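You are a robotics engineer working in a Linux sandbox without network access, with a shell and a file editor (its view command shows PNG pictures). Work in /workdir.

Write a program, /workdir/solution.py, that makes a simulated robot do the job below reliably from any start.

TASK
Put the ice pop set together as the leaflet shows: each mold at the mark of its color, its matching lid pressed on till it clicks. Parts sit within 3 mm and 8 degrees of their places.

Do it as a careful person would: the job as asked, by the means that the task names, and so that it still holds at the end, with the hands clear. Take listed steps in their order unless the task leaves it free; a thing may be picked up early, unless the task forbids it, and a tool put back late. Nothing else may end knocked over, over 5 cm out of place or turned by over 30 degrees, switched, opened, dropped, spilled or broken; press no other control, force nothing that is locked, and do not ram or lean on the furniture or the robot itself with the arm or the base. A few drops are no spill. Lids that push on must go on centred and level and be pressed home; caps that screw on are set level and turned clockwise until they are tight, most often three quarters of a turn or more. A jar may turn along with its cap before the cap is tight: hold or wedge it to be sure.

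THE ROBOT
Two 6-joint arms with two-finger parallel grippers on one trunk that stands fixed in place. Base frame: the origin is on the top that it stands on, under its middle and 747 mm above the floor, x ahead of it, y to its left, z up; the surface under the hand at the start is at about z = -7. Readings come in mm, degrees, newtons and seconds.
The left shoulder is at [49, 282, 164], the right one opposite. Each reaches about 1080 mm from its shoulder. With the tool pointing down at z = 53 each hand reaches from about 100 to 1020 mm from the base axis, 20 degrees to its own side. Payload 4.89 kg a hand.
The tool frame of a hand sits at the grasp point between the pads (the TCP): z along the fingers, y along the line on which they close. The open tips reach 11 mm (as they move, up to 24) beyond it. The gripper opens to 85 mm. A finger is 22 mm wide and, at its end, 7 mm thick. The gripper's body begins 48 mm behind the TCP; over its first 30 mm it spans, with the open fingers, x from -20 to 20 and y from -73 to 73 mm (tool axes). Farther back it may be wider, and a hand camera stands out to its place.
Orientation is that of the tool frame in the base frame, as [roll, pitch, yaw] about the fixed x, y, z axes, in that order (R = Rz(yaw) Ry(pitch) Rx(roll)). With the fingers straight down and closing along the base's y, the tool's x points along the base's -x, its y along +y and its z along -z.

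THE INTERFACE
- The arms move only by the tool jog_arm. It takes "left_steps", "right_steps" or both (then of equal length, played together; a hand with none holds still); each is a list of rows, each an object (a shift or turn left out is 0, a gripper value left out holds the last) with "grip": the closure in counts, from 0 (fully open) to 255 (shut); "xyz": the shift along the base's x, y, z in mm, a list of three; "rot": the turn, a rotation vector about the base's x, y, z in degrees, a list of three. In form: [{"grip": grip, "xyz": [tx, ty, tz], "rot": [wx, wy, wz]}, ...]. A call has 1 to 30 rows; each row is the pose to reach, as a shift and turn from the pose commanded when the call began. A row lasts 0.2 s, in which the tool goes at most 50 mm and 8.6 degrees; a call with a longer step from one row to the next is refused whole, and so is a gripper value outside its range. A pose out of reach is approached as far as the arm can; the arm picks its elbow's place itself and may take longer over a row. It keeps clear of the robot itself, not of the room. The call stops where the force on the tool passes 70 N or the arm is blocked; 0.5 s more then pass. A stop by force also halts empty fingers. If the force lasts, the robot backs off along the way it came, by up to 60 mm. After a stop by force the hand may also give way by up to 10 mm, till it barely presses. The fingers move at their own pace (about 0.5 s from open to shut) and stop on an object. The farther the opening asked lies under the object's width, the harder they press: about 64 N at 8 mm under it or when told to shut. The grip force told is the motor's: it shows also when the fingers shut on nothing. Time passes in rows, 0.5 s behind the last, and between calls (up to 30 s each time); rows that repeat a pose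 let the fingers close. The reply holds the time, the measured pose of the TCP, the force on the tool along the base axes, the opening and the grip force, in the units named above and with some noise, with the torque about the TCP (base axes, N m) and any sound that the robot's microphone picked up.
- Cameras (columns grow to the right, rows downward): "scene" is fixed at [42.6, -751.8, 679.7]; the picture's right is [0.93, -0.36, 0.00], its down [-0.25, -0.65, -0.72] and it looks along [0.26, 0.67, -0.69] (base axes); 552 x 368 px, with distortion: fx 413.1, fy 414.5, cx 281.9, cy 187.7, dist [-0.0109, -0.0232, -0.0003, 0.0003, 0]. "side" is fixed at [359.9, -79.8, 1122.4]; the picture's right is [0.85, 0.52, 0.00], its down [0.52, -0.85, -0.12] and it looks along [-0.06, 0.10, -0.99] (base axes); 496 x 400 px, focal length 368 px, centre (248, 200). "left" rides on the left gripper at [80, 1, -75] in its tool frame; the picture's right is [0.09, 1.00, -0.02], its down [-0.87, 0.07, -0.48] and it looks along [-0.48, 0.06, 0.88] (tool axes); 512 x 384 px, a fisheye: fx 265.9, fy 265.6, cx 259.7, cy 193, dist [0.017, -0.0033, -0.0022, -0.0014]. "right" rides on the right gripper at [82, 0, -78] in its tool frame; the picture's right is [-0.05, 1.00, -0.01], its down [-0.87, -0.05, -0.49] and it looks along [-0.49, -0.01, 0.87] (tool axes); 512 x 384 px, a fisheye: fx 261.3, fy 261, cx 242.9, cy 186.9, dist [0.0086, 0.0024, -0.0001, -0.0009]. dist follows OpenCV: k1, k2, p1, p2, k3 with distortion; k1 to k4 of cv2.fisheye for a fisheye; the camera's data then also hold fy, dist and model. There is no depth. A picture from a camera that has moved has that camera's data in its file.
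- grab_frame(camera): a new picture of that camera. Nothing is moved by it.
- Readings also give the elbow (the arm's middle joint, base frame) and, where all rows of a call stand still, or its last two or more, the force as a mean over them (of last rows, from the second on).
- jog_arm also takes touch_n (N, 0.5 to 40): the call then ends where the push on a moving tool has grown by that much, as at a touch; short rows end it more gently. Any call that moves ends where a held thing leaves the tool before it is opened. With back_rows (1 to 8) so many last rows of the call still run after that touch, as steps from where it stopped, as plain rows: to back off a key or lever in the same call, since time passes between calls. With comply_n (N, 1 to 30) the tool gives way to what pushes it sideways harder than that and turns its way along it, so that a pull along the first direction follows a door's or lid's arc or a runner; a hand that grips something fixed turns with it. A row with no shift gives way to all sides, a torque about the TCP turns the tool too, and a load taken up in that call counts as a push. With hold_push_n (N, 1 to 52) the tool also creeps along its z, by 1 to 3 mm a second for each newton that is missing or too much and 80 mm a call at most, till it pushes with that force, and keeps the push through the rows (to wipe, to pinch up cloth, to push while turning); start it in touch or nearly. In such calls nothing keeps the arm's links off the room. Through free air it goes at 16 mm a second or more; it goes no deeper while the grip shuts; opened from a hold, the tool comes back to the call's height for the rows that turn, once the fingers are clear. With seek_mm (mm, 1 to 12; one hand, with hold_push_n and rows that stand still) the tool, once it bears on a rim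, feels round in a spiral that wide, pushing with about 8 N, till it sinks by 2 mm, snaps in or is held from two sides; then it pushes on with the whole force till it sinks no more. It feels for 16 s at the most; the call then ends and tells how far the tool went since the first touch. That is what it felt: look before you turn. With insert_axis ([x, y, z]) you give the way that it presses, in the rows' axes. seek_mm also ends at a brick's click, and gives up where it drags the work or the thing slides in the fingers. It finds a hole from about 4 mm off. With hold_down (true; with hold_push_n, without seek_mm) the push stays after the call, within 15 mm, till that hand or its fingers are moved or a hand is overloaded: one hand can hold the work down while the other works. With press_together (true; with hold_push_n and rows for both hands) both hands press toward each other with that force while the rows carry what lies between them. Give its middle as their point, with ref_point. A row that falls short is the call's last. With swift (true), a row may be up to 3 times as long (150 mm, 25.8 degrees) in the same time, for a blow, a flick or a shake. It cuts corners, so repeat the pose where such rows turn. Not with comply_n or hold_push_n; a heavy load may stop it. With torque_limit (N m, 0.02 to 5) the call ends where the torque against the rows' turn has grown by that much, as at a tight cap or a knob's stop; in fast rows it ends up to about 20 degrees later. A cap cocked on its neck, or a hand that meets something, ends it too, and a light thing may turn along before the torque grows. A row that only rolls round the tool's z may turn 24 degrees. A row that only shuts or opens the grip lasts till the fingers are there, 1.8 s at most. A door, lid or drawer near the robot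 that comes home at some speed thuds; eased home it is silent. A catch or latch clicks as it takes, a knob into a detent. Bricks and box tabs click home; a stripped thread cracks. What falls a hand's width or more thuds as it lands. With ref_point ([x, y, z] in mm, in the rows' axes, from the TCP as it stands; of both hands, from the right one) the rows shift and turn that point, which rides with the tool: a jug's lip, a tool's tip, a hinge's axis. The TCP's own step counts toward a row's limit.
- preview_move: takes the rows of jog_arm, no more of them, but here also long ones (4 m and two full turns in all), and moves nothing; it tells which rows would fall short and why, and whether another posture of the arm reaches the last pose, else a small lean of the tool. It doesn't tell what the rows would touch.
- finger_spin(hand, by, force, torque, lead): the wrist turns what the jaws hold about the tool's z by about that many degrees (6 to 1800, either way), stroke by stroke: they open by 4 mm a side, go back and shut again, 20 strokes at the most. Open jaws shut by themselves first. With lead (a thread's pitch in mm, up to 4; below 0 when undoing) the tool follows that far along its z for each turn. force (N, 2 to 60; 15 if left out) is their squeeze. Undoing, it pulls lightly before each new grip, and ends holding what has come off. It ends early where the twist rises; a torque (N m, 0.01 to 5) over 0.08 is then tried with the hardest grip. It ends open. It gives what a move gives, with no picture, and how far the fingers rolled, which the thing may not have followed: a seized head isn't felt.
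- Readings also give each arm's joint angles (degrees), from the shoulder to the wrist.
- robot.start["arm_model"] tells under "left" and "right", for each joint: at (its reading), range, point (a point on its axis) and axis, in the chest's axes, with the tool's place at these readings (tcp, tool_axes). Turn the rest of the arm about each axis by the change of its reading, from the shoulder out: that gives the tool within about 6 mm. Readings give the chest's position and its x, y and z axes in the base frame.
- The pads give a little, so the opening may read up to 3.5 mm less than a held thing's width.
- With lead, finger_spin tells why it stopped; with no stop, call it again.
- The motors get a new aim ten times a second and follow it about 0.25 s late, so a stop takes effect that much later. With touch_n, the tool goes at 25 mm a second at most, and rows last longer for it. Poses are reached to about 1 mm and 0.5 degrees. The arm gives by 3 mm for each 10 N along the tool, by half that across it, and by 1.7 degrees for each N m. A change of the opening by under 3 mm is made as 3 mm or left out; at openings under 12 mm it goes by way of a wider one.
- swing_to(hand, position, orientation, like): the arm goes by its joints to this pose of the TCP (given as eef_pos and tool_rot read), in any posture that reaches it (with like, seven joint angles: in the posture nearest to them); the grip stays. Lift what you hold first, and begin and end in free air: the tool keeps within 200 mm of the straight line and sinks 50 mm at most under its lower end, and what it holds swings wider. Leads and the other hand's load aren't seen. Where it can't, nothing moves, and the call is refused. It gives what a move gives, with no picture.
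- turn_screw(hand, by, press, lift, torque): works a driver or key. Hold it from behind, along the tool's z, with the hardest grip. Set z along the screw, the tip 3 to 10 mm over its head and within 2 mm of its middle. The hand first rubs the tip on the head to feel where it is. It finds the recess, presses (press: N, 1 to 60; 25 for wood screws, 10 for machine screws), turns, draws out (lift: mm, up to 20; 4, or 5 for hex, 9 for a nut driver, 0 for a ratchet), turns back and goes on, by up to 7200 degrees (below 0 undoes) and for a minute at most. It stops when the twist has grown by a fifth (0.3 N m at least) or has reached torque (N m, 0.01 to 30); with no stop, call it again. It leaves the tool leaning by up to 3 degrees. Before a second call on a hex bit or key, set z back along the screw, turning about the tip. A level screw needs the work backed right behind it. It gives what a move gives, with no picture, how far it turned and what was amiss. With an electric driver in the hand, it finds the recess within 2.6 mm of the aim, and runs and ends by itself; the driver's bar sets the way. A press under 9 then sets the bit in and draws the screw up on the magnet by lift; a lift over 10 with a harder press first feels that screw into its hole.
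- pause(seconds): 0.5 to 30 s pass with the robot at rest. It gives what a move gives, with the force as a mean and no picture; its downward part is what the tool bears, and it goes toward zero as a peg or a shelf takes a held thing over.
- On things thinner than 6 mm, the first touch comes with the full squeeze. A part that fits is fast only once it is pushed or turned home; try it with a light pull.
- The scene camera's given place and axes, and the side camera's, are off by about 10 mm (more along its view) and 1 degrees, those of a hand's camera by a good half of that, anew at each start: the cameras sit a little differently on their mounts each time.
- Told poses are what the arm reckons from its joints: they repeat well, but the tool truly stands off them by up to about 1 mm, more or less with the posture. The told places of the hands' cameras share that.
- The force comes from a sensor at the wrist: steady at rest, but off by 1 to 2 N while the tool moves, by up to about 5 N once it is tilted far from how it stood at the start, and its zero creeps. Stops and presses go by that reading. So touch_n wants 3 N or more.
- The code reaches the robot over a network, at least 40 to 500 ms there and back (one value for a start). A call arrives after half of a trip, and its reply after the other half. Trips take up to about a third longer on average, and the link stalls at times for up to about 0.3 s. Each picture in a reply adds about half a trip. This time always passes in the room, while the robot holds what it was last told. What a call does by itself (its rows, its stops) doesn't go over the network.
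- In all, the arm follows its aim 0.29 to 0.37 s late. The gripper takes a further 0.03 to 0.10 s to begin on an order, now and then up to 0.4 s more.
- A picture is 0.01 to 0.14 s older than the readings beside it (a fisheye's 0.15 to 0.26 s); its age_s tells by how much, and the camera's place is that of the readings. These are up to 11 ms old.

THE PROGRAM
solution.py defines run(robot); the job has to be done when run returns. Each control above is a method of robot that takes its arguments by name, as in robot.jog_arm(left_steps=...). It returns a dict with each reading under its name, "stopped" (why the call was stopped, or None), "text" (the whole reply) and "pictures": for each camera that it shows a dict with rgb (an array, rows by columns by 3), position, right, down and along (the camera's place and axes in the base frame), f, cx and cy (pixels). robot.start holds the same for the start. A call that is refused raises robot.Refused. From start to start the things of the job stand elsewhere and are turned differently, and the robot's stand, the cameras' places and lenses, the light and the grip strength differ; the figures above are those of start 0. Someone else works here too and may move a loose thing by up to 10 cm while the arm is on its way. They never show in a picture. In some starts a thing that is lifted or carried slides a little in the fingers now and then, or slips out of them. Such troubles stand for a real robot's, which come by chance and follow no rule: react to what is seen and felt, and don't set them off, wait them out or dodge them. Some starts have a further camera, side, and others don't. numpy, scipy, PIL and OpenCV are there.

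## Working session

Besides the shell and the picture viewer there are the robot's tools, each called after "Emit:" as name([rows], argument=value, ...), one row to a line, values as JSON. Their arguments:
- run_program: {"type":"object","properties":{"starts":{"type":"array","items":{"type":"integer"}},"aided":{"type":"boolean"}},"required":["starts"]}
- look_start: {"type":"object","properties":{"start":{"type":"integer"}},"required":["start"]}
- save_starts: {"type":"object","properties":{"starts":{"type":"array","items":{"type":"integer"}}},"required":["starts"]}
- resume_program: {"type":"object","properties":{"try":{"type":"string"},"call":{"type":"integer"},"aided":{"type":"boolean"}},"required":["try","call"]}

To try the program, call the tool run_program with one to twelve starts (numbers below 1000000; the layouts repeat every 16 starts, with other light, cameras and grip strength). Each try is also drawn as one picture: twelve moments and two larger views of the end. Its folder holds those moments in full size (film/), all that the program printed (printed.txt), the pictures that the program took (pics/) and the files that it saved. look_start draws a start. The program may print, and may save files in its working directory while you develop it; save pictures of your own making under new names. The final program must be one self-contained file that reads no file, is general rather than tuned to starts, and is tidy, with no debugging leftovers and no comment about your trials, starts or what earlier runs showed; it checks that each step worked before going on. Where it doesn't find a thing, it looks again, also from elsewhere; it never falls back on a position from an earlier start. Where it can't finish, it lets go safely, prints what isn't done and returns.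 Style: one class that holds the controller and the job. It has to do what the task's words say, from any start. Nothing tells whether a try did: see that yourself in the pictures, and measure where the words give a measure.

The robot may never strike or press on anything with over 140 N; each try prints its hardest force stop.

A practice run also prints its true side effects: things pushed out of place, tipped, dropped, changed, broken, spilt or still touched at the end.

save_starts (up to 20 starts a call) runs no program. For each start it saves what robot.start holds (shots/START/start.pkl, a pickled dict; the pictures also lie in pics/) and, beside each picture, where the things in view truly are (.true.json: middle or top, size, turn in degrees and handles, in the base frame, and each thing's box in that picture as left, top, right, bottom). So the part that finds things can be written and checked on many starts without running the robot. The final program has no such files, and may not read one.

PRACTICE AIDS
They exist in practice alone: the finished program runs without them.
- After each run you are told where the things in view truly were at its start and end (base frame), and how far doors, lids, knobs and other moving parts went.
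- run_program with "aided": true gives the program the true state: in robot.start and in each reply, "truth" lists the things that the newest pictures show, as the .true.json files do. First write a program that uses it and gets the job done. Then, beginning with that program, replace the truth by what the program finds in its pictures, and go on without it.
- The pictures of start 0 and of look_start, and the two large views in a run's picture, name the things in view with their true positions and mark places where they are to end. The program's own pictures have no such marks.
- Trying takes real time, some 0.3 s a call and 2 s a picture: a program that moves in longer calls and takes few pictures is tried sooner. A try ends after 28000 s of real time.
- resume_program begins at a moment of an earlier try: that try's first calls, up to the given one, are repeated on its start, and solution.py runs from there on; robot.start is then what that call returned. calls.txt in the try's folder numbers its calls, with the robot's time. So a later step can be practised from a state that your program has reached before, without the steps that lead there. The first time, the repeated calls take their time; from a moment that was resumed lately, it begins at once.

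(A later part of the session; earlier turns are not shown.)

```bash
cd /workdir && ls && wc -l src/*.py && cat src/10_head.py
```

```text
__pycache__
a.py
b.py
base.py
build.sh
cal0.py
cam.py
det_test.py
ed.py
geo.py
held_test.py
lg.sh
lib.py
mk_held.py
mont.py
off.py
pics
plan_test.py
runs
shots
solution.py
src
start0
truth.py
v
vs.py
  417 src/10_head.py
  228 src/20_arm.py
  259 src/30_see.py
  212 src/40_know.py
  174 src/50_plan.py
  239 src/60_hand.py
   70 src/70_job.py
    4 src/90_main.py
   28 src/dev.py
   75 src/t_fault.py
   74 src/t_fault2.py
   55 src/t_job.py
   19 src/t_survey.py
 1854 total
"""Put the ice pop set together: the frame on the stand, then the molds, then the lids.

Things are found by fitting their outlines to pictures of the hand cameras, which are first
calibrated on the frame's marks. A lying part is picked up by one hand and passed to the other,
which takes it by its upper end and sets it in from above.

Poses are 4 x 4 matrices, lengths are in mm and angles in degrees.
"""
from functools import lru_cache, partial
from itertools import chain, combinations, islice, product
from types import SimpleNamespace

import cv2
import numpy as np
from scipy.optimize import least_squares
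from scipy.spatial import ConvexHull
from scipy.spatial.distance import cdist
from scipy.spatial.transform import Rotation

X, Y, Z = np.eye(3)


# ---------------------------------------------------------------- geometry

def shift(offset):
    pose = np.eye(4)
    pose[:3, 3] = offset
    return pose


def turn(vector):
    pose = np.eye(4)
    pose[:3, :3] = cv2.Rodrigues(np.radians(np.asarray(vector, float)))[0]
    return pose


def pose_of(axes, position):
    pose = shift(position)
    pose[:3, :3] = axes
    return pose


def inverse(pose):
    return pose_of(pose[:3, :3].T, -pose[:3, 3] @ pose[:3, :3])


def apply(pose, points):
    return np.asarray(points) @ pose[:3, :3].T + pose[:3, 3]


def length(vectors):
    return np.linalg.norm(vectors, axis=-1)


def unit(vectors):
    return vectors / (length(vectors)[..., None] + 1e-12)


def difference(start, end):
    """The shift and the rotation vector, in base axes, from one pose to another."""
    rotation = Rotation.from_matrix(end[:3, :3] @ start[:3, :3].T)
    return end[:3, 3] - start[:3, 3], rotation.as_rotvec(degrees=True)


def straight(start, end, step=40.0, swing=7.0):
    """Poses on the straight way from start (left out) to end."""
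    offset, vector = difference(start, end)
    count = int(max(length(offset) / step, length(vector) / swing)) + 1
    return [pose_of((turn(vector * part) @ start)[:3, :3], start[:3, 3] + offset * part)
            for part in np.arange(1, count + 1) / count]


def ring(width, depth, radius, z, at=(0, 0)):
    """Corner points of a level rounded rectangle."""
    angles = np.radians(np.add.outer([0, 90, 180, 270], np.linspace(0, 90, 5))).ravel()
    x = np.repeat([1, -1, -1, 1], 5) * (width / 2 - radius) + radius * np.cos(angles)
    y = np.repeat([1, 1, -1, -1], 5) * (depth / 2 - radius) + radius * np.sin(angles)
    return np.c_[x + at[0], y + at[1], np.full(20, float(z))]


def prism(width, depth, radius, bottom, top, at=(0, 0)):
    return np.r_[ring(width, depth, radius, bottom, at), ring(width, depth, radius, top, at)]


def rod(start, end, radius):
    """Spheres (x, y, z, radius) that fill a rod."""
    start, end = np.asarray(start, float), np.asarray(end, float)
    count = int(length(end - start) / radius) + 2
    spheres = np.full((count, 4), float(radius))
    spheres[:, :3] = start + np.outer(np.arange(count) / (count - 1), end - start)
    return spheres


def moved(pose, spheres):
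    return np.c_[apply(pose, spheres[:, :3]), spheres[:, 3]]


def grown(spheres, margin):
    return spheres + [0, 0, 0, margin]


def sphere_gap(some, others):
    return (cdist(some[:, :3], others[:, :3]) - some[:, 3:] - others[:, 3]).min()


def in_boxes(boxes, points):
    """The points in the axes of each box."""
    return (points - boxes.centre[:, None]) @ boxes.axes


def box_gap(spheres, boxes):
    outside = np.maximum(np.abs(in_boxes(boxes, spheres[:, :3])) - boxes.half[:, None], 0)
    return (length(outside) - spheres[:, 3]).min(initial=np.inf)


def screened(boxes, eye, points):
    """Which points lie behind a box."""
    start = in_boxes(boxes, eye[None])
    course = in_boxes(boxes, points) - start + 1e-9
    cuts = (np.multiply.outer([-1, 1], boxes.half[:, None]) - start) / course
    enter, leave = cuts.min(0).max(-1), cuts.max(0).min(-1)
    return ((enter < leave) & (enter < 0.985) & (leave > 0)).any(0)


# ---------------------------------------------------------------- the set, at its nominal size

STEPS = [("mold", ("purple", "blue", "green")), ("mold", ("yellow", "orange", "red")),
         ("lid", ("purple", "blue", "green")), ("lid", ("yellow", "orange", "red"))]
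COLORS = STEPS[0][1] + STEPS[1][1]

# The range of hue, and the saturation from which a pixel begins to count as the color.
PAINT = {"red": (-32, 11, 0.19), "orange": (12, 37, 0.19), "yellow": (39, 72, 0.19),
         "green": (85, 150, 0.11), "teal": (155, 200, 0.17), "blue": (204, 246, 0.17),
         "purple": (250, 312, 0.12), "wood": (24, 50, 0.19)}

SLOTS = np.array([[x, y, 0.0] for y in (-1, 1) for x in (-1, 0, 1)])
MARKS, HOLES = SLOTS * [70, 61, 0], SLOTS * [70, 32, 0]
POSTS = list(product((-109, 109), (-59, 59)))
FRAME_ON_TABLE, FRAME_ON_STAND = 19.7, 79.7  # heights of its top face, which holds its origin
FLANGE, RIM = 69.0, 86.0                     # heights on a mold
PLUG, PLATE = 49.0, 55.0                     # heights of their undersides on a lid
BLOCK_HEIGHT = 58.0
LEAFLET_SLOPE = 55.0
DRAWINGS = np.array([[-150.0, 92, 160], [50, 29, 45]])  # of the leaflet's first and last step

# Every shape is a list of convex pieces.
SHAPES = {
    "mold": [np.r_[ring(36, 18, 4, 0), prism(48, 28.4, 9, FLANGE, RIM)],
             prism(56, 36, 12.5, FLANGE, 71.3)],
    "lid": [prism(12, 3.5, 1, 0, PLUG), prism(41, 22, 6.5, PLUG, PLATE),
            prism(54, 34, 11, PLATE, 57.5), prism(24, 11, 4.5, 57.5, 96.5)],
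    "frame": [prism(242, 142, 15, -7, -0.3)] + [prism(6, 50, 2, 0, 20, (x, 0)) for x in (-117, 117)]
             + [prism(18, 18, 9, -FRAME_ON_TABLE, -7, at) for at in POSTS],
    "stand": [prism(252, 152, 20, 0, 14.5)] + [prism(15.7, 15.7, 7.8, 3, 59.5, at) for at in POSTS]
             + [np.r_[prism(9.4, 9.4, 4.7, 59.5, 69.5, at), ring(6.4, 6.4, 3.2, 71.5, at)]
                for at in POSTS],
    "block": [prism(156, 180, 9, 0, BLOCK_HEIGHT)],
    "leaflet": [prism(470, 355, 1, -60, 0, (0, 175))],
}
TOPS = {"mold": [prism(48, 28.4, 9, FLANGE, RIM), SHAPES["mold"][1]], "lid": SHAPES["lid"][1:]}
MOLD_FACES = ConvexHull(SHAPES["mold"][0]).equations

# The height on a thing at which the middle of its silhouette lies.
MIDDLES = {"mold": 47.0, "lid": 57.0, "frame": 0.0, "stand": 12.0, "block": 42.0}

# The height on a thing at which it bears on its seat.
BEARINGS = {"mold": FLANGE, "lid": PLATE, "frame": 0.0}

# How far it may seem to be off its seat: sideways, in height and in angle.
SEAT_TOLERANCES = {"mold": (4, 3.5, 7), "lid": (5, 6.5, 9), "frame": (7, 4, 2.2)}

# The ways in which a thing rests: its tilt and the height of its middle above the table.
RESTS = {
    "mold": [(83.5 * X, 14.6), (81.7 * Y, 24.8), (0 * X, 47.0), (180 * X, 39.0)],
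    "lid": [(106 * X, 16.5), (111 * Y, 25.4), (74.5 * X, 16.9), (0 * X, 66.0)],
    "frame": [(0 * X, FRAME_ON_TABLE)],
    "stand": [(0 * X, 12.0)],
    "block": [(0 * X, 42.0)],
}
TILTS = [0 * X, 180 * X] + [angle * axis for angle in (35, 75, 105, 145) for axis in (X, Y)]

# Where a part can be gripped across: the height on it, its widths along x and y, and a cost.
WAISTS = {"mold": [(38, (45.3, 25.8), 0), (24, (42.6, 23.7), 3), (54, (47.6, 28.0), 6)],
          "lid": [(25, (12.0, 3.5), 0), (13, (12.0, 3.5), 3), (53, (54.0, 34.0), 8),
                  (78, (24.0, 12.0), 8), (90, (24.0, 12.0), 13)]}

# From above: the height of the finger tips on a thing, its width there and the opening to spare.
TOP_GRASPS = {"mold": (73.0, 28.4, 16), "lid": (59.5, 12.0, 22), "frame": (-13.0, 34.5, 14)}

# How far a fit may stray from its first guess: along and about x, y and z.
RESTING = (30, 30, 1.5, 1.5, 1.5, 30)
LEVEL = (30, 30, 1, 0.05, 0.05, 30)
FREE = (30, 30, 30, 25, 25, 25)
GRIPPED = (4, 0.7, 4, 2, 5, 2)
SEATED = (4, 4, 4, 4, 4, 4)
UNMOVED = (3, 3, 0.2, 0.2, 0.2, 3)
CENTRED = (0.1, 2, 0.1, 0.05, 0.05, 0.05)
SIGHT = 640.0  # no outline is trusted from farther off

# How a thing may have moved between the pads, in the tool's axes.
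SLIPS = ([shift(offset) for offset in (0 * Z, 9 * Z, 9 * X, -9 * X, 19 * Z, 30 * Z)]
         + [turn(angle * X) for angle in (11, -11)]
         + [turn(angle * Y) for angle in (12, -12, 25, -25, 40, -40)])

# ---------------------------------------------------------------- the robot

HANDS = ("left", "right")
SIDE = {"left": 1, "right": -1}
OTHER = {"left": "right", "right": "left"}
UPPER_ARM, FOREARM, WRIST_OFFSET, WRIST_LINK, TOOL_LENGTH = 425.0, 392.0, 134.0, 100.0, 242.0
DOWN = turn(180 * Y)
APPROACH = 66.0  # length of the straight way into a grasp
HOVER = 105.0    # of that down into a seat
CRUISE = 130.0   # height above the table at which the hands travel
STROKE = 50.0    # length of a push
RELEASE = 12.0   # the fingers open by this much to let go
WIDE_OPEN = 85.3
MEETINGS = [(440, 0, 130), (400, 0, 190), (440, 100, 150), (440, -100, 150), (350, 0, 250)]
TRUNK = np.concatenate([rod((0, 0, 10), (0, 0, 36), 61), rod((-5, 0, 100), (-170, 0, 900), 28),
                        [[-80, 0, 105, 42]], *(rod((-60, y, 99), (62, y, 99), 13) for y in (-17, 0, 17))])


def tip_reach(opening):
    """How far the finger tips stand beyond the TCP."""
    return np.sqrt(57.15 ** 2 - (opening / 2 - 5.3) ** 2) - 32.4


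@lru_cache(maxsize=None)
def gripper_spheres(opening):
    tip, half = tip_reach(opening), opening / 2
    rods = [rod((x, half + 3.5, tip - 3), (x, half + 3.5, tip - 8), 3.6) for x in (-8, -3, 3, 8)]
    for x in (-1, 1):
        rods += [rod((5 * x, half + 7, tip - 12), (5 * x, half + 7, tip - 38), 7),
                 rod((10 * x, half + 8, tip - 46), (10 * x, 13, -77), 10),
                 rod((5 * x, half + 24, tip - 51), (5 * x, 55 + half / 6, -63 - half * 0.57), 11)]
    finger = np.concatenate(rods)
    return np.r_[finger, finger * [1, -1, 1, 1], rod((0, -18, -76), (0, 18, -76), 29),
                 rod((0, 0, -115), (0, 0, -150), 41), rod((-36, 0, -94), (-36, 0, -106), 25),
                 rod((45, 0, -118), (70, 0, -104), 10), [[82, 0, -97, 22]]]


# ---------------------------------------------------------------- pictures

def project(view, points):
    """Pixels of points in a hand camera's fisheye picture."""
    local = apply(inverse(view.pose), points)
    radius = np.hypot(local[..., 0], local[..., 1]) + 1e-9
    angle = np.arctan2(radius, local[..., 2])
    stretch = angle * np.polyval(view.lens, np.minimum(angle, 1.4) ** 2) / radius
    return local[..., :2] * stretch[..., None] * view.focal + view.centre


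def at_height(view, pixel, z):
    """The point at that height which a pixel shows."""
    flat = (np.asarray(pixel) - view.centre) / view.focal
    angle = length(flat)
    for _ in range(4):
        angle = length(flat) / np.polyval(view.lens, angle ** 2)
    ray = view.pose[:3, :3] @ np.r_[unit(flat) * np.sin(angle), np.cos(angle)]
    return view.pose[:3, 3] + ray * (z - view.pose[2, 3]) / min(ray[2], -0.05)


def crossings(blobs):
    """Pairs of blobs whose rays meet, each with the point at which they do."""
    for pair in combinations(blobs, 2):
        eyes = np.array([blob.view.pose[:3, 3] for blob in pair])
        rays = unit([blob.point for blob in pair] - eyes)
        depths = np.linalg.lstsq(rays.T * [1, -1], eyes[1] - eyes[0], rcond=None)[0]
        ends = eyes + rays * depths[:, None]
        if depths.min() > 80 and length(np.cross(*rays)) > 0.2 and length(ends[1] - ends[0]) < 15:
            yield pair, ends.mean(0)


def sample(image, pixels):
    return cv2.remap(image, pixels.astype(np.float32), None, cv2.INTER_LINEAR)


def likeness(hsv, color):
    """From 0 to 1, how much pixels look like the color. Near wood's hue, plastic must be richer."""
    hue, saturation, value = np.moveaxis(hsv, -1, 0)
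    low, high, pale = PAINT[color]
    off = np.abs((hue - (low + high) / 2 + 180) % 360 - 180) - (high - low) / 2
    if color != "wood":
        pale = pale + 0.25 * np.exp(-((hue - 35) / 10) ** 2)
    return (np.clip(0.5 - off / 5, 0, 1) * np.clip((saturation - pale) / 0.2, 0, 1)
            * np.clip((saturation * value - 0.03) / 0.05, 0, 1))


def outline(pieces, eye, spacing):
    """Points on the silhouette of convex pieces, with outward normals and their pieces' numbers."""
    ahead = np.concatenate(pieces).mean(0) - eye
    across = unit(np.cross(ahead, [0.3, 0.5, 0.8]))
    basis = np.array([across, np.cross(unit(ahead), across), ahead / (ahead @ ahead)]).T

    def flatten(points):
        local = (points - eye) @ basis
        return local[:, :2] / np.maximum(local[:, 2:], 0.05)

    hulls = [piece[cv2.convexHull(flatten(piece).astype(np.float32), returnPoints=False)[:, 0]]
             for piece in pieces]
    points, tangents, numbers = [], [], []
    for number, hull in enumerate(hulls):
        edges = np.roll(hull, -1, 0) - hull
        spans = length(flatten(hull + edges) - flatten(hull)) + 1e-9
        ends = np.cumsum(spans)
        stations = np.arange(spacing / 2, ends[-1], spacing)
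        k = np.searchsorted(ends, stations)
        points.append(hull[k] + edges[k] * (1 - (ends[k] - stations) / spans[k])[:, None])
        tangents.append(edges[k])
        numbers.append(np.full(len(k), number))
    points, tangents, numbers = map(np.concatenate, (points, tangents, numbers))
    flat, keep = flatten(points), np.ones(len(points), bool)
    for number, corners in enumerate(map(flatten, hulls)):
        outward = unit(np.roll(corners, -1, 0) - corners)[:, ::-1] * [1, -1]
        keep &= (numbers == number) | ((flat @ outward.T - (corners * outward).sum(1)).max(1) > 0.8)
    return points[keep], unit(np.cross(tangents, points - eye))[keep], numbers[keep]


def silhouette(view, pieces, pose):
    """The pixels that convex pieces cover."""
    mask = np.zeros(view.raw.shape[:2], np.uint8)
    for piece in pieces:
        corners = np.round(8 * project(view, apply(pose, piece))).astype(np.int32)
        cv2.fillConvexPoly(mask, cv2.convexHull(corners), 1, shift=3)
    return mask


def glancing(faces, eye, points):
    """Which rays meet a convex body at so flat an angle that its gloss hides its color."""
    slopes = unit(points - eye) @ faces[:, :3].T
    depths = np.where(slopes < 0, (faces[:, :3] @ eye + faces[:, 3]) / (np.abs(slopes) + 1e-9), -np.inf)
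    return slopes[np.arange(len(points)), depths.argmax(1)] > -0.33


class IcePopJob:
    """Controller and job. A step that goes wrong raises RuntimeError and is tried again."""

    def __init__(self, robot):
        self.robot = robot
        self.reading = robot.start
        self.rng = np.random.default_rng(0)
        model = robot.start["arm_model"]
        self.shoulder = {hand: np.add(robot.start["chest position"], model[hand]["point"][0])
                         for hand in HANDS}
        self.limits = {hand: np.delete(model[hand]["range"], 2, 0) + [3, -3] for hand in HANDS}
        self.mount = {hand: np.eye(4) for hand in HANDS}   # true camera pose in the told one
        self.gains = {hand: np.ones(3) for hand in HANDS}  # white balance
        self.held = {hand: None for hand in HANDS}
        self.slots = {color: range(6) for color in COLORS}  # where each color's mark may be
        self.scale = 1.0
        self.table = 0.0
        self.surveyed = False
        self.headroom = 0.0  # kept free above level things, on which a lost part may stand
        self.bounds = {"left": (525 * Y, Y), "far": (800 * X, X),  # a point and the outward normal
                       "right": (-740 * Y, -Y), "near": (-420 * X, -X)}
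        self.frame, self.stand, self.block, self.leaflet = (
            self.new_thing(*names) for names in
            (("frame", "white"), ("stand", "teal"), ("block", "wood"), ("leaflet", "white")))
        self.parts = {names: self.new_thing(*names) for names in product(("mold", "lid"), COLORS)}
        self.things = [self.frame, self.stand, self.block, self.leaflet, *self.parts.values()]

    @staticmethod
    def new_thing(kind, color):
        """pose is None while unknown, merit is the evidence for it, in_tool the pose in a hand."""
        return SimpleNamespace(kind=kind, color=color, name=f"{color} {kind}", pose=None, merit=0.0,
                               in_tool=None, width=0.0, fallen=False, seated=False, clicked=False,
                               troubles=0)

    def twin(self, thing):
        """A mold's lid, or a lid's mold."""
        return self.parts.get(("lid" if thing.kind == "mold" else "mold", thing.color))

    def base(self, thing):
        return self.stand if thing is self.frame else self.frame

    def pieces(self, thing, pose=None):
        """A thing's pieces, without what is sunk in a hole when it stands at this pose."""
        pose = thing.pose if pose is None else pose
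        sunk = thing.seated or (thing.kind == "lid" and thing.in_tool is None and pose[2, 2] > 0.95)
        shapes = TOPS if sunk and thing.kind in TOPS else SHAPES
        return [piece * (1 if thing is self.leaflet else self.scale) for piece in shapes[thing.kind]]

    def middle(self, thing):
        """The middle of a thing, in its own axes."""
        return MIDDLES[thing.kind] * self.scale * Z

    def spheres(self, thing):
        """Spheres on a thing, in its own axes."""
        rods = [rod(a, b, 6) for piece in self.pieces(thing)
                for a, b in combinations(np.r_[piece[2:20:5], piece[-18::5]], 2)]
        return np.unique(np.round(np.concatenate(rods) / 6) * 6, axis=0)

    def obstacles(self, *without):
        """Boxes round all things but those named and those held."""
        left_out = [*without, *self.held.values()]
        boxes = self.boxes(thing for thing in self.things
                           if not any(thing is other for other in left_out))
        boxes.centre[boxes.axes[:, 2, 2] > 0.95] += self.headroom * Z
        return boxes

    def boxes(self, things):
        """Boxes round the pieces of those things whose poses are known."""
        rows = [(apply(thing.pose, (piece.min(0) + piece.max(0)) / 2), thing.pose[:3, :3],
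                 np.ptp(piece, axis=0) / 2)
                for thing in things if thing is not None and thing.pose is not None
                for piece in self.pieces(thing)]
        return SimpleNamespace(centre=np.reshape([row[0] for row in rows], (-1, 3)),
                               axes=np.reshape([row[1] for row in rows], (-1, 3, 3)),
                               half=np.reshape([row[2] for row in rows], (-1, 3)))

    def relocate(self, thing, pose):
        """Note a thing's new pose. The stand and all that is seated on it move as one."""
        change = pose @ inverse(thing.pose)
        for other in self.things:
            if other is thing or (thing.seated and other.seated):
                other.pose = change @ other.pose
```

```bash
cd /workdir && cat src/60_hand.py
```

```text
    # ------------------------------------------------------------ handling

    def measure_held(self, hand, views):
        """Find how a thing lies in the hand, also if it has slid or swung, unless the fingers hide it."""
        thing, tool = self.held[hand], self.tool(hand)
        pads, fits = tool @ shift(14 * Z), []
        for slip in SLIPS:
            guess = pads @ slip @ inverse(pads) @ thing.pose
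            fits.append(self.fit(thing, guess, views, GRIPPED, 12, tool[:3, :3]))
            if not fits[0].seen:
                return
            if fits[-1].score > 0.85:
                break
        fit = max(fits, key=lambda fit: fit.score + 0.07 * (fit is fits[0]))
        if fit.score < (0.35 if fit is fits[0] else 0.5):
            raise RuntimeError(f"the {thing.name} isn't seen in the {hand} hand")
        thing.pose, thing.in_tool = fit.pose, inverse(tool) @ fit.pose

    def take(self, hand, thing, grasp, tool):
        """Feel the last straight way into a grasp and close the fingers, or back out again."""
        start = self.tool(hand)
        touched = self.follow(hand, [tool], step=6, touch_n=4)
        if length(self.tool(hand)[:3, 3] - tool[:3, 3]) < 4:
            self.trim(hand, self.tool(hand) @ shift(-2 * Z) if touched else tool)
            self.set_opening(hand, grasp.width - 11)
            if -5 < self.opening(hand) - grasp.width < 5.5:
                thing.in_tool = inverse(self.tool(hand)) @ tool @ inverse(grasp.tool)
                thing.width = min(self.opening(hand), grasp.width)
                self.held = {hand: thing, OTHER[hand]: None}
                return
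            self.set_opening(hand, grasp.opening)
        self.follow(hand, [start], step=15)
        raise RuntimeError(f"the {hand} hand hasn't got hold of the {thing.name}")

    def let_go(self, hand, way_out):
        if self.held[hand] is not None:
            self.held[hand].in_tool, self.held[hand] = None, None
        self.set_opening(hand, self.opening(hand) + RELEASE)
        self.follow(hand, [shift(way_out) @ self.tool(hand)], step=20)

    def nudge(self, thing):
        """Push a part that can't be gripped where it lies, with shut fingers."""
        for hand, tool, stroke in islice(self.pushes(thing), 6):
            if self.come_near(hand, tool, 0):
                if not self.follow(hand, [tool], step=6, touch_n=4):
                    self.follow(hand, [shift(stroke) @ tool], step=6, touch_n=4)
                    thing.pose = shift(STROKE * unit(stroke)) @ thing.pose
                self.follow(hand, [self.tool(hand) @ shift(-APPROACH * Z)], step=15)
                return
        raise RuntimeError(f"no hand can get at the {thing.name}")

    def come_near(self, hand, tool, opening):
        """Go to the start of the straight way to a pose. Tells whether there was a way."""
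        self.park(OTHER[hand])
        self.set_opening(hand, opening)
        poses = self.route(hand, tool @ shift(-APPROACH * Z))
        if poses:
            self.arrive(hand, poses)
        return bool(poses)

    def pick(self, thing):
        """Pick a thing up. A lid that was set loosely into its seat is pressed on instead."""
        for hand, grasp in self.choices(thing):
            if self.come_near(hand, thing.pose @ grasp.tool, grasp.opening):
                break
        else:
            self.nudge(thing)
            return
        fit = self.fit(thing, thing.pose, [self.picture(hand)], UNMOVED)
        strayed = length(fit.middle - apply(thing.pose, self.middle(thing)))
        if fit.seen > 0.3 and (fit.score < 0.45 - 0.1 * thing.troubles or strayed > 4 + thing.troubles):
            raise RuntimeError(f"the {thing.name} isn't where it was")
        self.take(hand, thing, grasp, thing.pose @ grasp.tool)
        if thing.kind == "lid" and self.at_seat(thing) and not thing.fallen:
            self.finish(hand)
            return
        thing.fallen = False
        way_out = thing.pose[:3, 2] if thing.pose[2, 2] > 0.8 else -self.tool(hand)[:3, 2]
        self.arrive(hand, [shift(APPROACH * way_out) @ self.tool(hand)], step=15)
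        self.measure_held(hand, [self.picture(hand)])

    def hand_over(self, giver, pose, grasp):
        taker, thing = OTHER[giver], self.held[giver]
        self.park(taker)
        self.travel(giver, pose @ inverse(thing.in_tool))
        self.set_opening(taker, grasp.opening)
        self.travel(taker, pose @ grasp.tool @ shift(-APPROACH * Z))
        views = [self.picture(giver), self.picture(taker)]
        self.measure_held(giver, views)
        fit = self.fit(thing, thing.pose, views[1:], CENTRED, 5, self.tool(taker)[:3, :3])
        tool = (fit.pose if fit.score > 0.4 else thing.pose) @ grasp.tool
        if self.approach_room(taker, tool, grasp.opening, self.body(giver), self.obstacles()) < 2:
            raise RuntimeError(f"the {thing.name} has slid in the {giver} hand")
        self.arrive(taker, [tool @ shift(-40 * Z)], step=20)
        self.take(taker, thing, grasp, tool)
        self.let_go(giver, -APPROACH * self.tool(giver)[:3, 2])
        self.measure_held(taker, [self.picture(giver), self.picture(taker)])

    def lay_down(self, hand):
        """Put what a hand holds on the freest spot of the table."""
        self.park(OTHER[hand])
        for tool in islice(self.layings(hand), 8):
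            poses = self.route(hand, shift(50 * Z) @ tool)
            if poses:
                self.arrive(hand, poses)
                self.follow(hand, [shift(-7 * Z) @ tool], step=5, touch_n=4)
                self.let_go(hand, -APPROACH * self.tool(hand)[:3, 2])
                return
        raise RuntimeError(f"there is no room to lay the {self.held[hand].name} down")

    def side_view(self, hand, seat):
        """The other camera's view of what a hand holds over a seat."""
        thing, helper = self.held[hand], OTHER[hand]
        ahead = seat[:3, 1] * -np.sign(seat[:3, 1] @ [0.8, SIDE[helper], 0])
        heading = np.degrees(np.arctan2(ahead[1], ahead[0])) + 8 * thing.troubles * self.rng.normal()
        lowered = self.body(hand, self.solve(hand, seat @ inverse(thing.in_tool)))
        views = self.look(helper, apply(thing.pose, self.middle(thing)), 290, heading, 40, [lowered])
        if not views:
            raise RuntimeError(f"the {helper} camera gets no view of the {thing.name}")
        return views[0]

    def sight_seat(self, hand, seat):
        """Measure a held thing and its seat with both cameras, whose views the marks tie together."""
        thing, base = self.held[hand], self.base(self.held[hand])
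        views = [self.side_view(hand, seat), self.picture(hand)]
        if thing is self.frame:
            self.measure_held(hand, views[1:])
        fits = [self.fit(self.frame, self.frame.pose, [view], RESTING) for view in views]
        if min(fit.score for fit in fits) > 0.7:
            hole = apply(inverse(self.frame.pose), seat[:3, 3]) * [1, 1, 0]
            views[0].pose = shift(apply(fits[1].pose, hole) - apply(fits[0].pose, hole)) @ views[0].pose
        fit = self.fit(base, base.pose, views, UNMOVED)
        if fit.score < 0.6 or length(fit.pose[:3, 3] - base.pose[:3, 3]) > 8:
            self.locate(base)
            raise RuntimeError(f"the {base.name} wasn't where it had been")
        if thing is not self.frame:
            seat = fit.pose @ inverse(base.pose) @ seat
            self.relocate(base, fit.pose)
            self.measure_held(hand, views)
        return seat

    def set_in(self, hand, seat):
        """Lower a thing into its seat till it is felt there."""
        thing = self.held[hand]
        hover = shift((35 if thing is self.frame else HOVER) * Z)
        self.park(OTHER[hand])
        self.travel(hand, hover @ seat @ inverse(thing.in_tool))
        goal = self.sight_seat(hand, seat) @ inverse(thing.in_tool)
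        self.trim(hand, hover @ goal)
        felt = self.follow(hand, [shift(16 * Z) @ goal], step=6, touch_n=5)
        if not felt:
            self.trim(hand, shift(16 * Z) @ goal)
            felt = self.follow(hand, [shift(-8 * Z) @ goal], step=2, touch_n=5)
        if 4.5 < self.tool(hand)[2, 3] - goal[2, 3] < 15 and not thing.clicked:
            self.jog(hand, [{}] * 4, hold_push_n=12, seek_mm=4, insert_axis=[0, 0, -1])
        if not thing.clicked and (not felt or self.tool(hand)[2, 3] - goal[2, 3] > 5.5):
            self.follow(hand, [hover @ goal], step=15)
            if thing is self.frame:
                self.locate(self.stand)
            raise RuntimeError(f"the {thing.name} hasn't gone in")
        self.finish(hand)

    def press(self, hand):
        """Press a lid on, harder and harder till it clicks, and ease off again."""
        lid = self.held[hand]
        for force in (15, 28, 40, 52):
            if not lid.clicked:
                self.jog(hand, [{}] * 10, hold_push_n=force, insert_axis=[0, 0, -1])
        if not lid.clicked:
            self.jog(hand, [{"xyz": [0, 0, -2.5]}] * 4)
        for _ in range(4):
            force = np.array(self.reading[f"{hand}_wrist_force"])
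            if force[2] > 5:
                self.jog(hand, [{"xyz": (force * [0.1, 0.1, 0.25]).tolist()}] * 2)

    def try_pull(self, hand):
        """Lift a lid that was silent. It is fast if its mold comes along, and is then put back."""
        lid, mold, down = self.held[hand], self.twin(self.held[hand]), self.tool(hand)
        self.arrive(hand, [shift(25 * Z) @ down], step=5)
        views = [self.side_view(hand, shift(-25 * Z) @ lid.pose)]
        stayed, came = (self.fit(mold, shift(up * Z) @ mold.pose, views, SEATED, 5) for up in (0, 25))
        if stayed.score > came.score:
            raise RuntimeError(f"the {lid.name} hasn't clicked")
        lid.clicked = True
        self.follow(hand, [down], step=3, touch_n=5)

    def finish(self, hand):
        """Press a lid on, let go of what is in its seat, and check it by its click or by eye."""
        thing = self.held[hand]
        if thing.kind == "lid" and self.tool(hand)[2, 2] < -0.985:
            self.press(hand)
            if not thing.clicked:
                self.try_pull(hand)
        self.let_go(hand, 80 * Z)
        if thing.clicked:
            self.note_seated(thing)
        elif thing.kind != "lid":
            views = [self.picture(each) for each in HANDS]
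            fit = self.fit(thing, thing.pose, views, SEATED)
            if fit.score > 0.5:
                thing.pose = fit.pose
                self.check_seated(thing, views)
        self.park(OTHER[hand])

    def check_seated(self, thing, views):
        """Note a thing as seated if the views also show what bears it in the right place."""
        if self.at_seat(thing, leeway=3):
            base = self.base(thing)
            guess = self.beneath(thing.pose) if thing is self.frame else base.pose
            fit = self.fit(base, guess, views, UNMOVED, 5)
            if fit.score > 0.75:
                self.relocate(base, fit.pose)
            elif thing is self.frame:
                return
            else:
                self.locate(base)
            if self.at_seat(thing):
                self.note_seated(thing)

    def beneath(self, pose):
        """The stand's pose if the frame sits on it at this pose."""
        yaw = np.degrees(np.arctan2(pose[1, 0], pose[0, 0]))
        return shift(pose[:3, 3] - FRAME_ON_STAND * self.scale * Z) @ turn(yaw * Z)

    def at_seat(self, thing, leeway=1):
        """Whether a thing's pose is that of its seat. A lid may still stand proud."""
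        if thing is not self.frame and not self.frame.seated:
            return False
        bearing = shift(BEARINGS[thing.kind] * self.scale * Z)
        off = inverse(self.seat(thing) @ bearing) @ thing.pose @ bearing
        aside, above, angle = np.multiply(SEAT_TOLERANCES[thing.kind], leeway)
        return (length(off[:2, 3]) < aside and abs(off[2, 3]) < above
                and min(abs(off[0, 0]), off[2, 2]) > np.cos(np.radians(angle)))

    def note_seated(self, thing):
        if thing is self.frame:
            self.stand.pose = self.beneath(thing.pose)
        thing.pose = self.seat(thing)
        thing.seated = self.stand.seated = True
```

```bash
cd /workdir && cat src/70_job.py src/90_main.py; cat build.sh t_job.py held_test.py
```

```text
    # ------------------------------------------------------------ the job

    def fetch(self, thing):
        """Find a thing and pick it up, unless it turns out to be home already."""
        if thing.clicked:
            self.note_seated(thing)
            return
        views = self.locate(thing)
        if thing is self.frame and (self.stand.pose is None or thing.pose[2, 3] < self.table + 30):
            self.locate(self.stand)
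        elif thing.kind != "lid" and not thing.fallen:
            self.check_seated(thing, views)
        if not thing.seated:
            self.pick(thing)

    def bring_home(self, thing):
        """Take one step after another, each from the state at hand, till a thing is seated."""
        failures = 0
        for _ in range(16):
            hand = next((hand for hand in HANDS if self.held[hand] is not None), None)
            try:
                self.back_off()
                if hand is None:
                    self.fetch(thing)
                else:
                    step = (self.held[hand] is thing and failures < 3
                            and self.next_step(hand, thing, self.grasp_of(hand)))
                    (step or partial(self.lay_down, hand))()
                failures = 0
            except RuntimeError as trouble:
                print(f"{thing.name}: {trouble}")
                failures += 1
                thing.troubles = min(thing.troubles + 1, 5)
            if thing.seated or failures > 5:
                return

    @staticmethod
    def insist(step):
        for _ in range(2):
            try:
                return step()
            except RuntimeError as trouble:
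                print(f"Looking again: {trouble}")
        return step()

    def assemble(self):
        self.insist(self.calibrate)
        self.insist(self.survey)
        for group in [[self.frame]] + [[self.parts[kind, color] for color in colors]
                                       for kind, colors in STEPS]:
            for thing in group * 2:
                if not thing.seated:
                    self.bring_home(thing)
            if not all(thing.seated for thing in group):
                raise RuntimeError("a step of the leaflet can't be finished")

    def run(self):
        try:
            self.assemble()
        except RuntimeError as trouble:
            print(f"Giving up: {trouble}")
        for hand in HANDS * 2:
            try:
                if self.held[hand] is not None:
                    self.lay_down(hand)
                self.park(hand)
            except RuntimeError as trouble:
                print(f"While withdrawing: {trouble}")
        left = [thing.name for thing in (self.frame, *self.parts.values()) if not thing.seated]
        print("Not in place: " + ", ".join(left) if left else "The set is put together.")


def run(robot):
    IcePopJob(robot).run()
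#!/bin/bash
# build.sh [test file]: concatenates the sources
cd /workdir
if [ -n "$1" ]; then cat src/[1-8][0-9]_*.py src/dev.py src/$1 > solution.py; else cat src/[1-9][0-9]_*.py > solution.py; fi
cat src/[1-8][0-9]_*.py src/dev.py > lib.py
python3 -m py_compile solution.py
from off import *
import sys
from multiprocessing import Pool
def terr2(j,t,pose,v):
    nm={'mold':'ice pop mold','lid':'stick lid'}[t.kind]; c=apply(pose,KINDS[nm][1]*j.scale*Z)
    L=[x for x in v.truth if x['name']==nm]
    if not L: return np.nan,np.nan
    q=min(L,key=lambda x:length(x['centre']-c))
    return length(q['centre']-c),abs(zxz(pose)[4]-q['tilt'])
def cases(f):
    state,items=pickle.load(open(f,'rb')); j=fake(0); vars(j).update(state)
    for call,stage,name,views in items:
        views=[j.develop(SimpleNamespace(**v)) for v in views]; v=views[-1]
        for t,d in zip(j.things,v.things): vars(t).update(d)
        j.held={h:n and named(j,n) for h,n in v.held.items()}; j.reading=v.reading
        t=named(j,name); h=[h for h in HANDS if j.held[h] is t][0]
        yield j,call,stage,t,h,views
def one(f):
    rows=[]
    for j,call,stage,t,h,views in cases(f):
        before=terr2(j,t,t.pose,views[-1])
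        try: j.measure_held(h,views); ok=1
        except RuntimeError: ok=0
        sc=j.fit(t,t.pose,views,(.1,)*6,2).score
        rows.append((f[10:-4],call,stage,t.name,ok,sc,*before,*terr2(j,t,t.pose,views[-1])))
    return rows
if __name__=='__main__':
    R=sum(Pool(2).map(one,sorted(glob.glob('/tmp/held/*.pkl')),1),[])
    pickle.dump(R,open('/tmp/held_%s.res'%sys.argv[1],'wb'))
    for kind in('mold','lid'):
        for st in('pick','hand_over','after','set_in'):
            A=np.array([r[4:] for r in R if r[2]==st and kind in r[3] and r[6]<60])
            print(kind,st,len(A),'unseen',int((1-A[:,0]).sum()),'score %.3f p5 %.2f'%(A[:,1].mean(),np.percentile(A[:,1],5)),'bad before',int(((A[:,2]>4)|(A[:,3]>5)).sum()),'bad after',int(((A[:,4]>4)|(A[:,5]>5)).sum()),'mean',A[:,4:].mean(0))
    if len(sys.argv)>2:
        for r in R:
            if r[6]<60 and (r[8]>4 or r[9]>5): print(*r[:5],np.round(r[5:],1))cat: t_job.py: No such file or directory
```

```bash
cd /workdir && cat src/20_arm.py
```

```text
    # ------------------------------------------------------------ the arms' model

    def tool(self, hand):
        rotation = Rotation.from_euler("xyz", self.reading[f"{hand}_tool_rot"], degrees=True)
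        return pose_of(rotation.as_matrix(), self.reading[f"{hand}_eef_pos"])

    def joints(self, hand):
        return np.delete(self.reading[f"{hand}_joint angles"], 2)

    def opening(self, hand):
        return self.reading[f"{hand}_width"]

    def linkage(self, hand, joints):
        """The tool's pose at these joint angles, the elbow, the wrist and the arm's inward axis."""
        side = SIDE[hand]
        heading = turn(-side * joints[0] * Z)
        inward = -side * heading[:3, 1]
        elbow = self.shoulder[hand] + UPPER_ARM * (heading @ turn(joints[1] * Y))[:3, 2]
        wrist = elbow + FOREARM * (heading @ turn((joints[1] + joints[2]) * Y))[:3, 2]
        tool = (shift(wrist + WRIST_OFFSET * inward) @ heading
                @ turn((joints[1] + joints[2] - joints[3]) * Y) @ shift(WRIST_LINK * X)
                @ turn(side * (joints[4] - 90) * X) @ turn(side * joints[5] * Z)
                @ DOWN @ shift(TOOL_LENGTH * Z))
        return tool, elbow, wrist, inward

    def solve(self, hand, tool):
        """The joint angles for a pose of the tool, or None if it is out of reach."""
        side = SIDE[hand]
        centre = apply(tool, -TOOL_LENGTH * Z) - self.shoulder[hand]
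        radius = length(centre[:2])
        if radius < WRIST_OFFSET + 30:
            return None
        heading = np.degrees(np.arctan2(centre[1], centre[0])
                             + side * np.arcsin(WRIST_OFFSET / radius))
        local = turn(-heading * Z) @ tool @ DOWN
        pitch, roll = np.arctan2(local[0, 2], local[2, 2]), np.arcsin(np.clip(-local[1, 2], -1, 1))
        out = np.sqrt(radius ** 2 - WRIST_OFFSET ** 2) - WRIST_LINK * np.cos(pitch)
        up = centre[2] + WRIST_LINK * np.sin(pitch)
        cosine = (out ** 2 + up ** 2 - UPPER_ARM ** 2 - FOREARM ** 2) / (2 * UPPER_ARM * FOREARM)
        if not -0.97 < cosine < 0.93 or abs(roll) > np.radians(72):
            return None
        bend = np.arccos(cosine)
        lean = np.arctan2(out, up) - np.arctan2(FOREARM * np.sin(bend), UPPER_ARM + FOREARM * cosine)
        joints = np.r_[-side * heading, np.degrees(
            [lean, bend, lean + bend - pitch, np.pi / 2 + side * roll,
             side * np.arctan2(local[1, 0], local[1, 1])])]
        low, high = self.limits[hand].T
        return joints if np.all((joints >= low) & (joints <= high)) else None

    def body(self, hand, joints=None, opening=None, load=None):
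        """The arm as groups of spheres; what isn't given is as it is now."""
        joints = self.joints(hand) if joints is None else joints
        opening = self.opening(hand) if opening is None else opening
        tool, elbow, wrist, inward = self.linkage(hand, joints)
        shoulder, centre = self.shoulder[hand], apply(tool, -TOOL_LENGTH * Z)
        foot = rod(shoulder - 150 * Z, shoulder, 66)
        upper = np.r_[rod(shoulder + 60 * inward, shoulder + 150 * inward, 66),
                      rod(shoulder + 138 * inward, elbow + 138 * inward, 54)]
        fore = np.r_[rod(elbow + 20 * inward, elbow + 150 * inward, 62), rod(elbow, wrist, 46)]
        head = np.r_[rod(wrist, wrist + WRIST_OFFSET * inward, 43),
                     rod(1.3 * (wrist + WRIST_OFFSET * inward) - 0.3 * centre, centre, 43),
                     rod(apply(tool, -275 * Z), apply(tool, -180 * Z), 43)]
        gripper = moved(tool, gripper_spheres(round(opening)))
        if load is not None:
            gripper = np.r_[gripper, moved(tool, load)]
        links = np.r_[foot, upper, fore, head]
        return SimpleNamespace(foot=foot, upper=upper, fore=fore, head=head, gripper=gripper,
                               whole=np.r_[links, gripper], padded=np.r_[grown(links, 25), gripper])

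    def load(self, hand):
        """Spheres on what the hand holds, in the tool's axes."""
        thing = self.held[hand]
        return None if thing is None else moved(thing.in_tool, self.spheres(thing))

    def clearance(self, arm, other, boxes):
        """The least room between an arm and the things, the table, the other arm and itself."""
        outer = np.r_[grown(np.r_[arm.fore, arm.head], 8), arm.gripper]
        return min(box_gap(np.r_[outer, arm.upper], boxes), sphere_gap(outer, TRUNK),
                   sphere_gap(grown(np.r_[arm.upper, arm.fore, arm.head], 25), other.whole),
                   sphere_gap(arm.gripper, other.padded),
                   sphere_gap(np.r_[arm.head, arm.gripper], grown(np.r_[arm.foot, arm.upper], 25)),
                   sphere_gap(arm.gripper, arm.fore),
                   5 * (outer[:, 2] - outer[:, 3] - self.table).min(),
                   *(((point - outer[:, :3]) @ outward - outer[:, 3]).min()
                     for point, outward in self.bounds.values()))

    def room_at(self, hand, tool, other, boxes, opening=None, load=None):
        joints = self.solve(hand, tool)
        if joints is None:
            return -np.inf
        return self.clearance(self.body(hand, joints, opening, load), other, boxes)

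    def route(self, hand, goal):
        """Poses of the tool along a free way to the goal, or None."""
        start, end = self.joints(hand), self.solve(hand, goal)
        if end is None:
            return None
        other, boxes, load = self.body(OTHER[hand]), self.obstacles(), self.load(hand)
        ends = [self.tool(hand), goal]

        def room(joints):
            return self.clearance(self.body(hand, joints, load=load), other, boxes)

        def way(corners, margin, slope):
            poses = []
            for a, b in zip(corners, corners[1:]):
                for joints in np.linspace(a, b, int(np.abs((b - a) / [2, 2, 2, 4, 4, 6]).max()) + 2)[1:]:
                    poses.append(self.linkage(hand, joints)[0])
                    wanted = min(gap - 1.5 + slope * length(poses[-1][:3, 3] - pose[:3, 3])
                                 for gap, pose in zip(end_gaps, ends))
                    if room(joints) < min(wanted, margin):
                        return None
            return poses

        end_gaps = [room(start), room(end)]
        lifts = sorted(product((0, 50, 110, 190), repeat=2), key=sum)
        if length((ends[1] - ends[0])[:2, 3]) > 60:
            lowest = [(self.body(hand, joints, load=load).gripper @ [0, 0, 1, -1]).min()
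                      for joints in (start, end)]
            lifts = [*(np.maximum(self.table + CRUISE - np.array(lowest), 0) + lifts[:6]), *lifts]
        for care, attempt in product(((25, 0.15), (10, 0.04)), range(120)):
            over = [shift(lift * Z) @ pose for lift, pose in zip(lifts[attempt % len(lifts)], ends)]
            corners = [self.solve(hand, pose) for pose in over]
            corners = [joints for joints in corners if joints is not None]
            if attempt >= len(lifts):
                shares = np.repeat(self.rng.random(4), [1, 3, 1, 1])
                spread = self.rng.uniform(0.3, 1.2) * np.array([20, 15, 20, 25, 20, 50])
                detour = self.rng.normal(start + shares * (end - start), spread)
                if self.solve(hand, self.linkage(hand, detour)[0]) is None or abs(detour[5]) > 170:
                    continue
                corners.insert(len(corners) // 2, detour)
            poses = way([start, *corners, end], *care)
            if poses:
                return poses
        return None

    # ------------------------------------------------------------ moving

    def take_reading(self, reading):
        """Keep a reply, and keep track of clicks and of what the hands hold."""
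        self.reading = reading
        click = any(sound in str(reading.get("heard")) for sound in ("snap", "click"))
        for hand, thing in self.held.items():
            if thing is not None:
                thing.pose = self.tool(hand) @ thing.in_tool
                thing.clicked |= click and thing.kind == "lid"
                if self.opening(hand) < max(thing.width - 6, thing.width / 3):
                    self.held[hand], thing.in_tool, thing.merit, thing.fallen = None, None, 0.0, True
                    thing.pose[2, 3] += self.table + 25 - apply(thing.pose, self.middle(thing))[2]
                    raise RuntimeError(f"the {thing.name} has slipped from the {hand} hand")

    def jog(self, hand, rows, **options):
        """One call of jog_arm. Returns why it was stopped, or None."""
        try:
            self.take_reading(self.robot.jog_arm(**{f"{hand}_steps": rows}, **options))
        except self.robot.Refused as refusal:
            raise RuntimeError(f"a move was refused: {refusal}") from refusal
        return self.reading["stopped"]

    def follow(self, hand, poses, step=40.0, **options):
        """Lead the tool through the poses. Returns why it was stopped, or None."""
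        fine = [pose for a, b in zip([self.tool(hand), *poses], poses)
                for pose in straight(a, b, step / 5, 1.4)]
        stations = [self.tool(hand)]
        for pose in fine:
            offset, vector = difference(stations[-1], pose)
            if length(offset) > 0.8 * step or length(vector) > 6 or pose is fine[-1]:
                stations.append(pose)
        for first in range(0, len(stations) - 1, 29):
            steps = [difference(stations[first], pose) for pose in stations[first + 1:first + 30]]
            rows = [{"xyz": offset.tolist(), "rot": vector.tolist()} for offset, vector in steps]
            stopped = self.jog(hand, rows + rows[-1:], **options)
            if stopped:
                return stopped
        return None

    def arrive(self, hand, poses, **options):
        stopped = self.follow(hand, poses, **options)
        offset, vector = difference(self.tool(hand), poses[-1])
        if stopped or length(offset) > 6 or length(vector) > 3:
            raise RuntimeError(f"the {hand} hand fell short: {stopped or 'no room for the arm'}")

    def travel(self, hand, goal):
        poses = self.route(hand, goal)
        if poses is None:
            raise RuntimeError(f"the {hand} hand finds no free way")
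        self.arrive(hand, poses)

    def trim(self, hand, goal):
        """Take out what a move has missed."""
        for _ in range(3):
            offset, vector = difference(self.tool(hand), goal)
            if length(offset) < 0.3 and length(vector) < 0.2:
                return
            self.arrive(hand, [goal], step=15)

    def set_opening(self, hand, opening):
        self.jog(hand, [{"grip": int(np.clip(round(255 * (1 - opening / WIDE_OPEN)), 0, 255))}])

    def back_off(self):
        """Raise a hand that has been left in a tight spot."""
        for hand in HANDS:
            other, boxes, load = self.body(OTHER[hand]), self.obstacles(), self.load(hand)
            tools = [shift(up * Z) @ self.tool(hand) for up in (0, 50, 100)]
            best = np.argmax([min(self.room_at(hand, tool, other, boxes, load=load), 3) for tool in tools])
            if best:
                self.follow(hand, [tools[best]], step=6, touch_n=8)

    def parking(self, hand):
        """A pose at which an arm is out of the other's way."""
        boxes = self.obstacles()
        for x, y in ((400, 400), (370, 340), (340, 285))[0 if self.surveyed else 2:]:
            goal = shift([x, y * SIDE[hand], 460 if self.held[hand] is None else 220]) @ DOWN
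            if self.room_at(hand, goal, SimpleNamespace(whole=TRUNK, padded=TRUNK), boxes) > 25:
                break
        return goal

    def parked(self, hand):
        return self.body(hand, self.solve(hand, self.parking(hand)))

    def park(self, hand):
        """Take an arm out of the way. The other one goes first if it hems this one in."""
        goal = self.parking(hand)
        if length(self.tool(hand)[:3, 3] - goal[:3, 3]) > 10:
            if self.route(hand, goal) is None:
                self.travel(OTHER[hand], self.parking(OTHER[hand]))
            self.travel(hand, goal)
```

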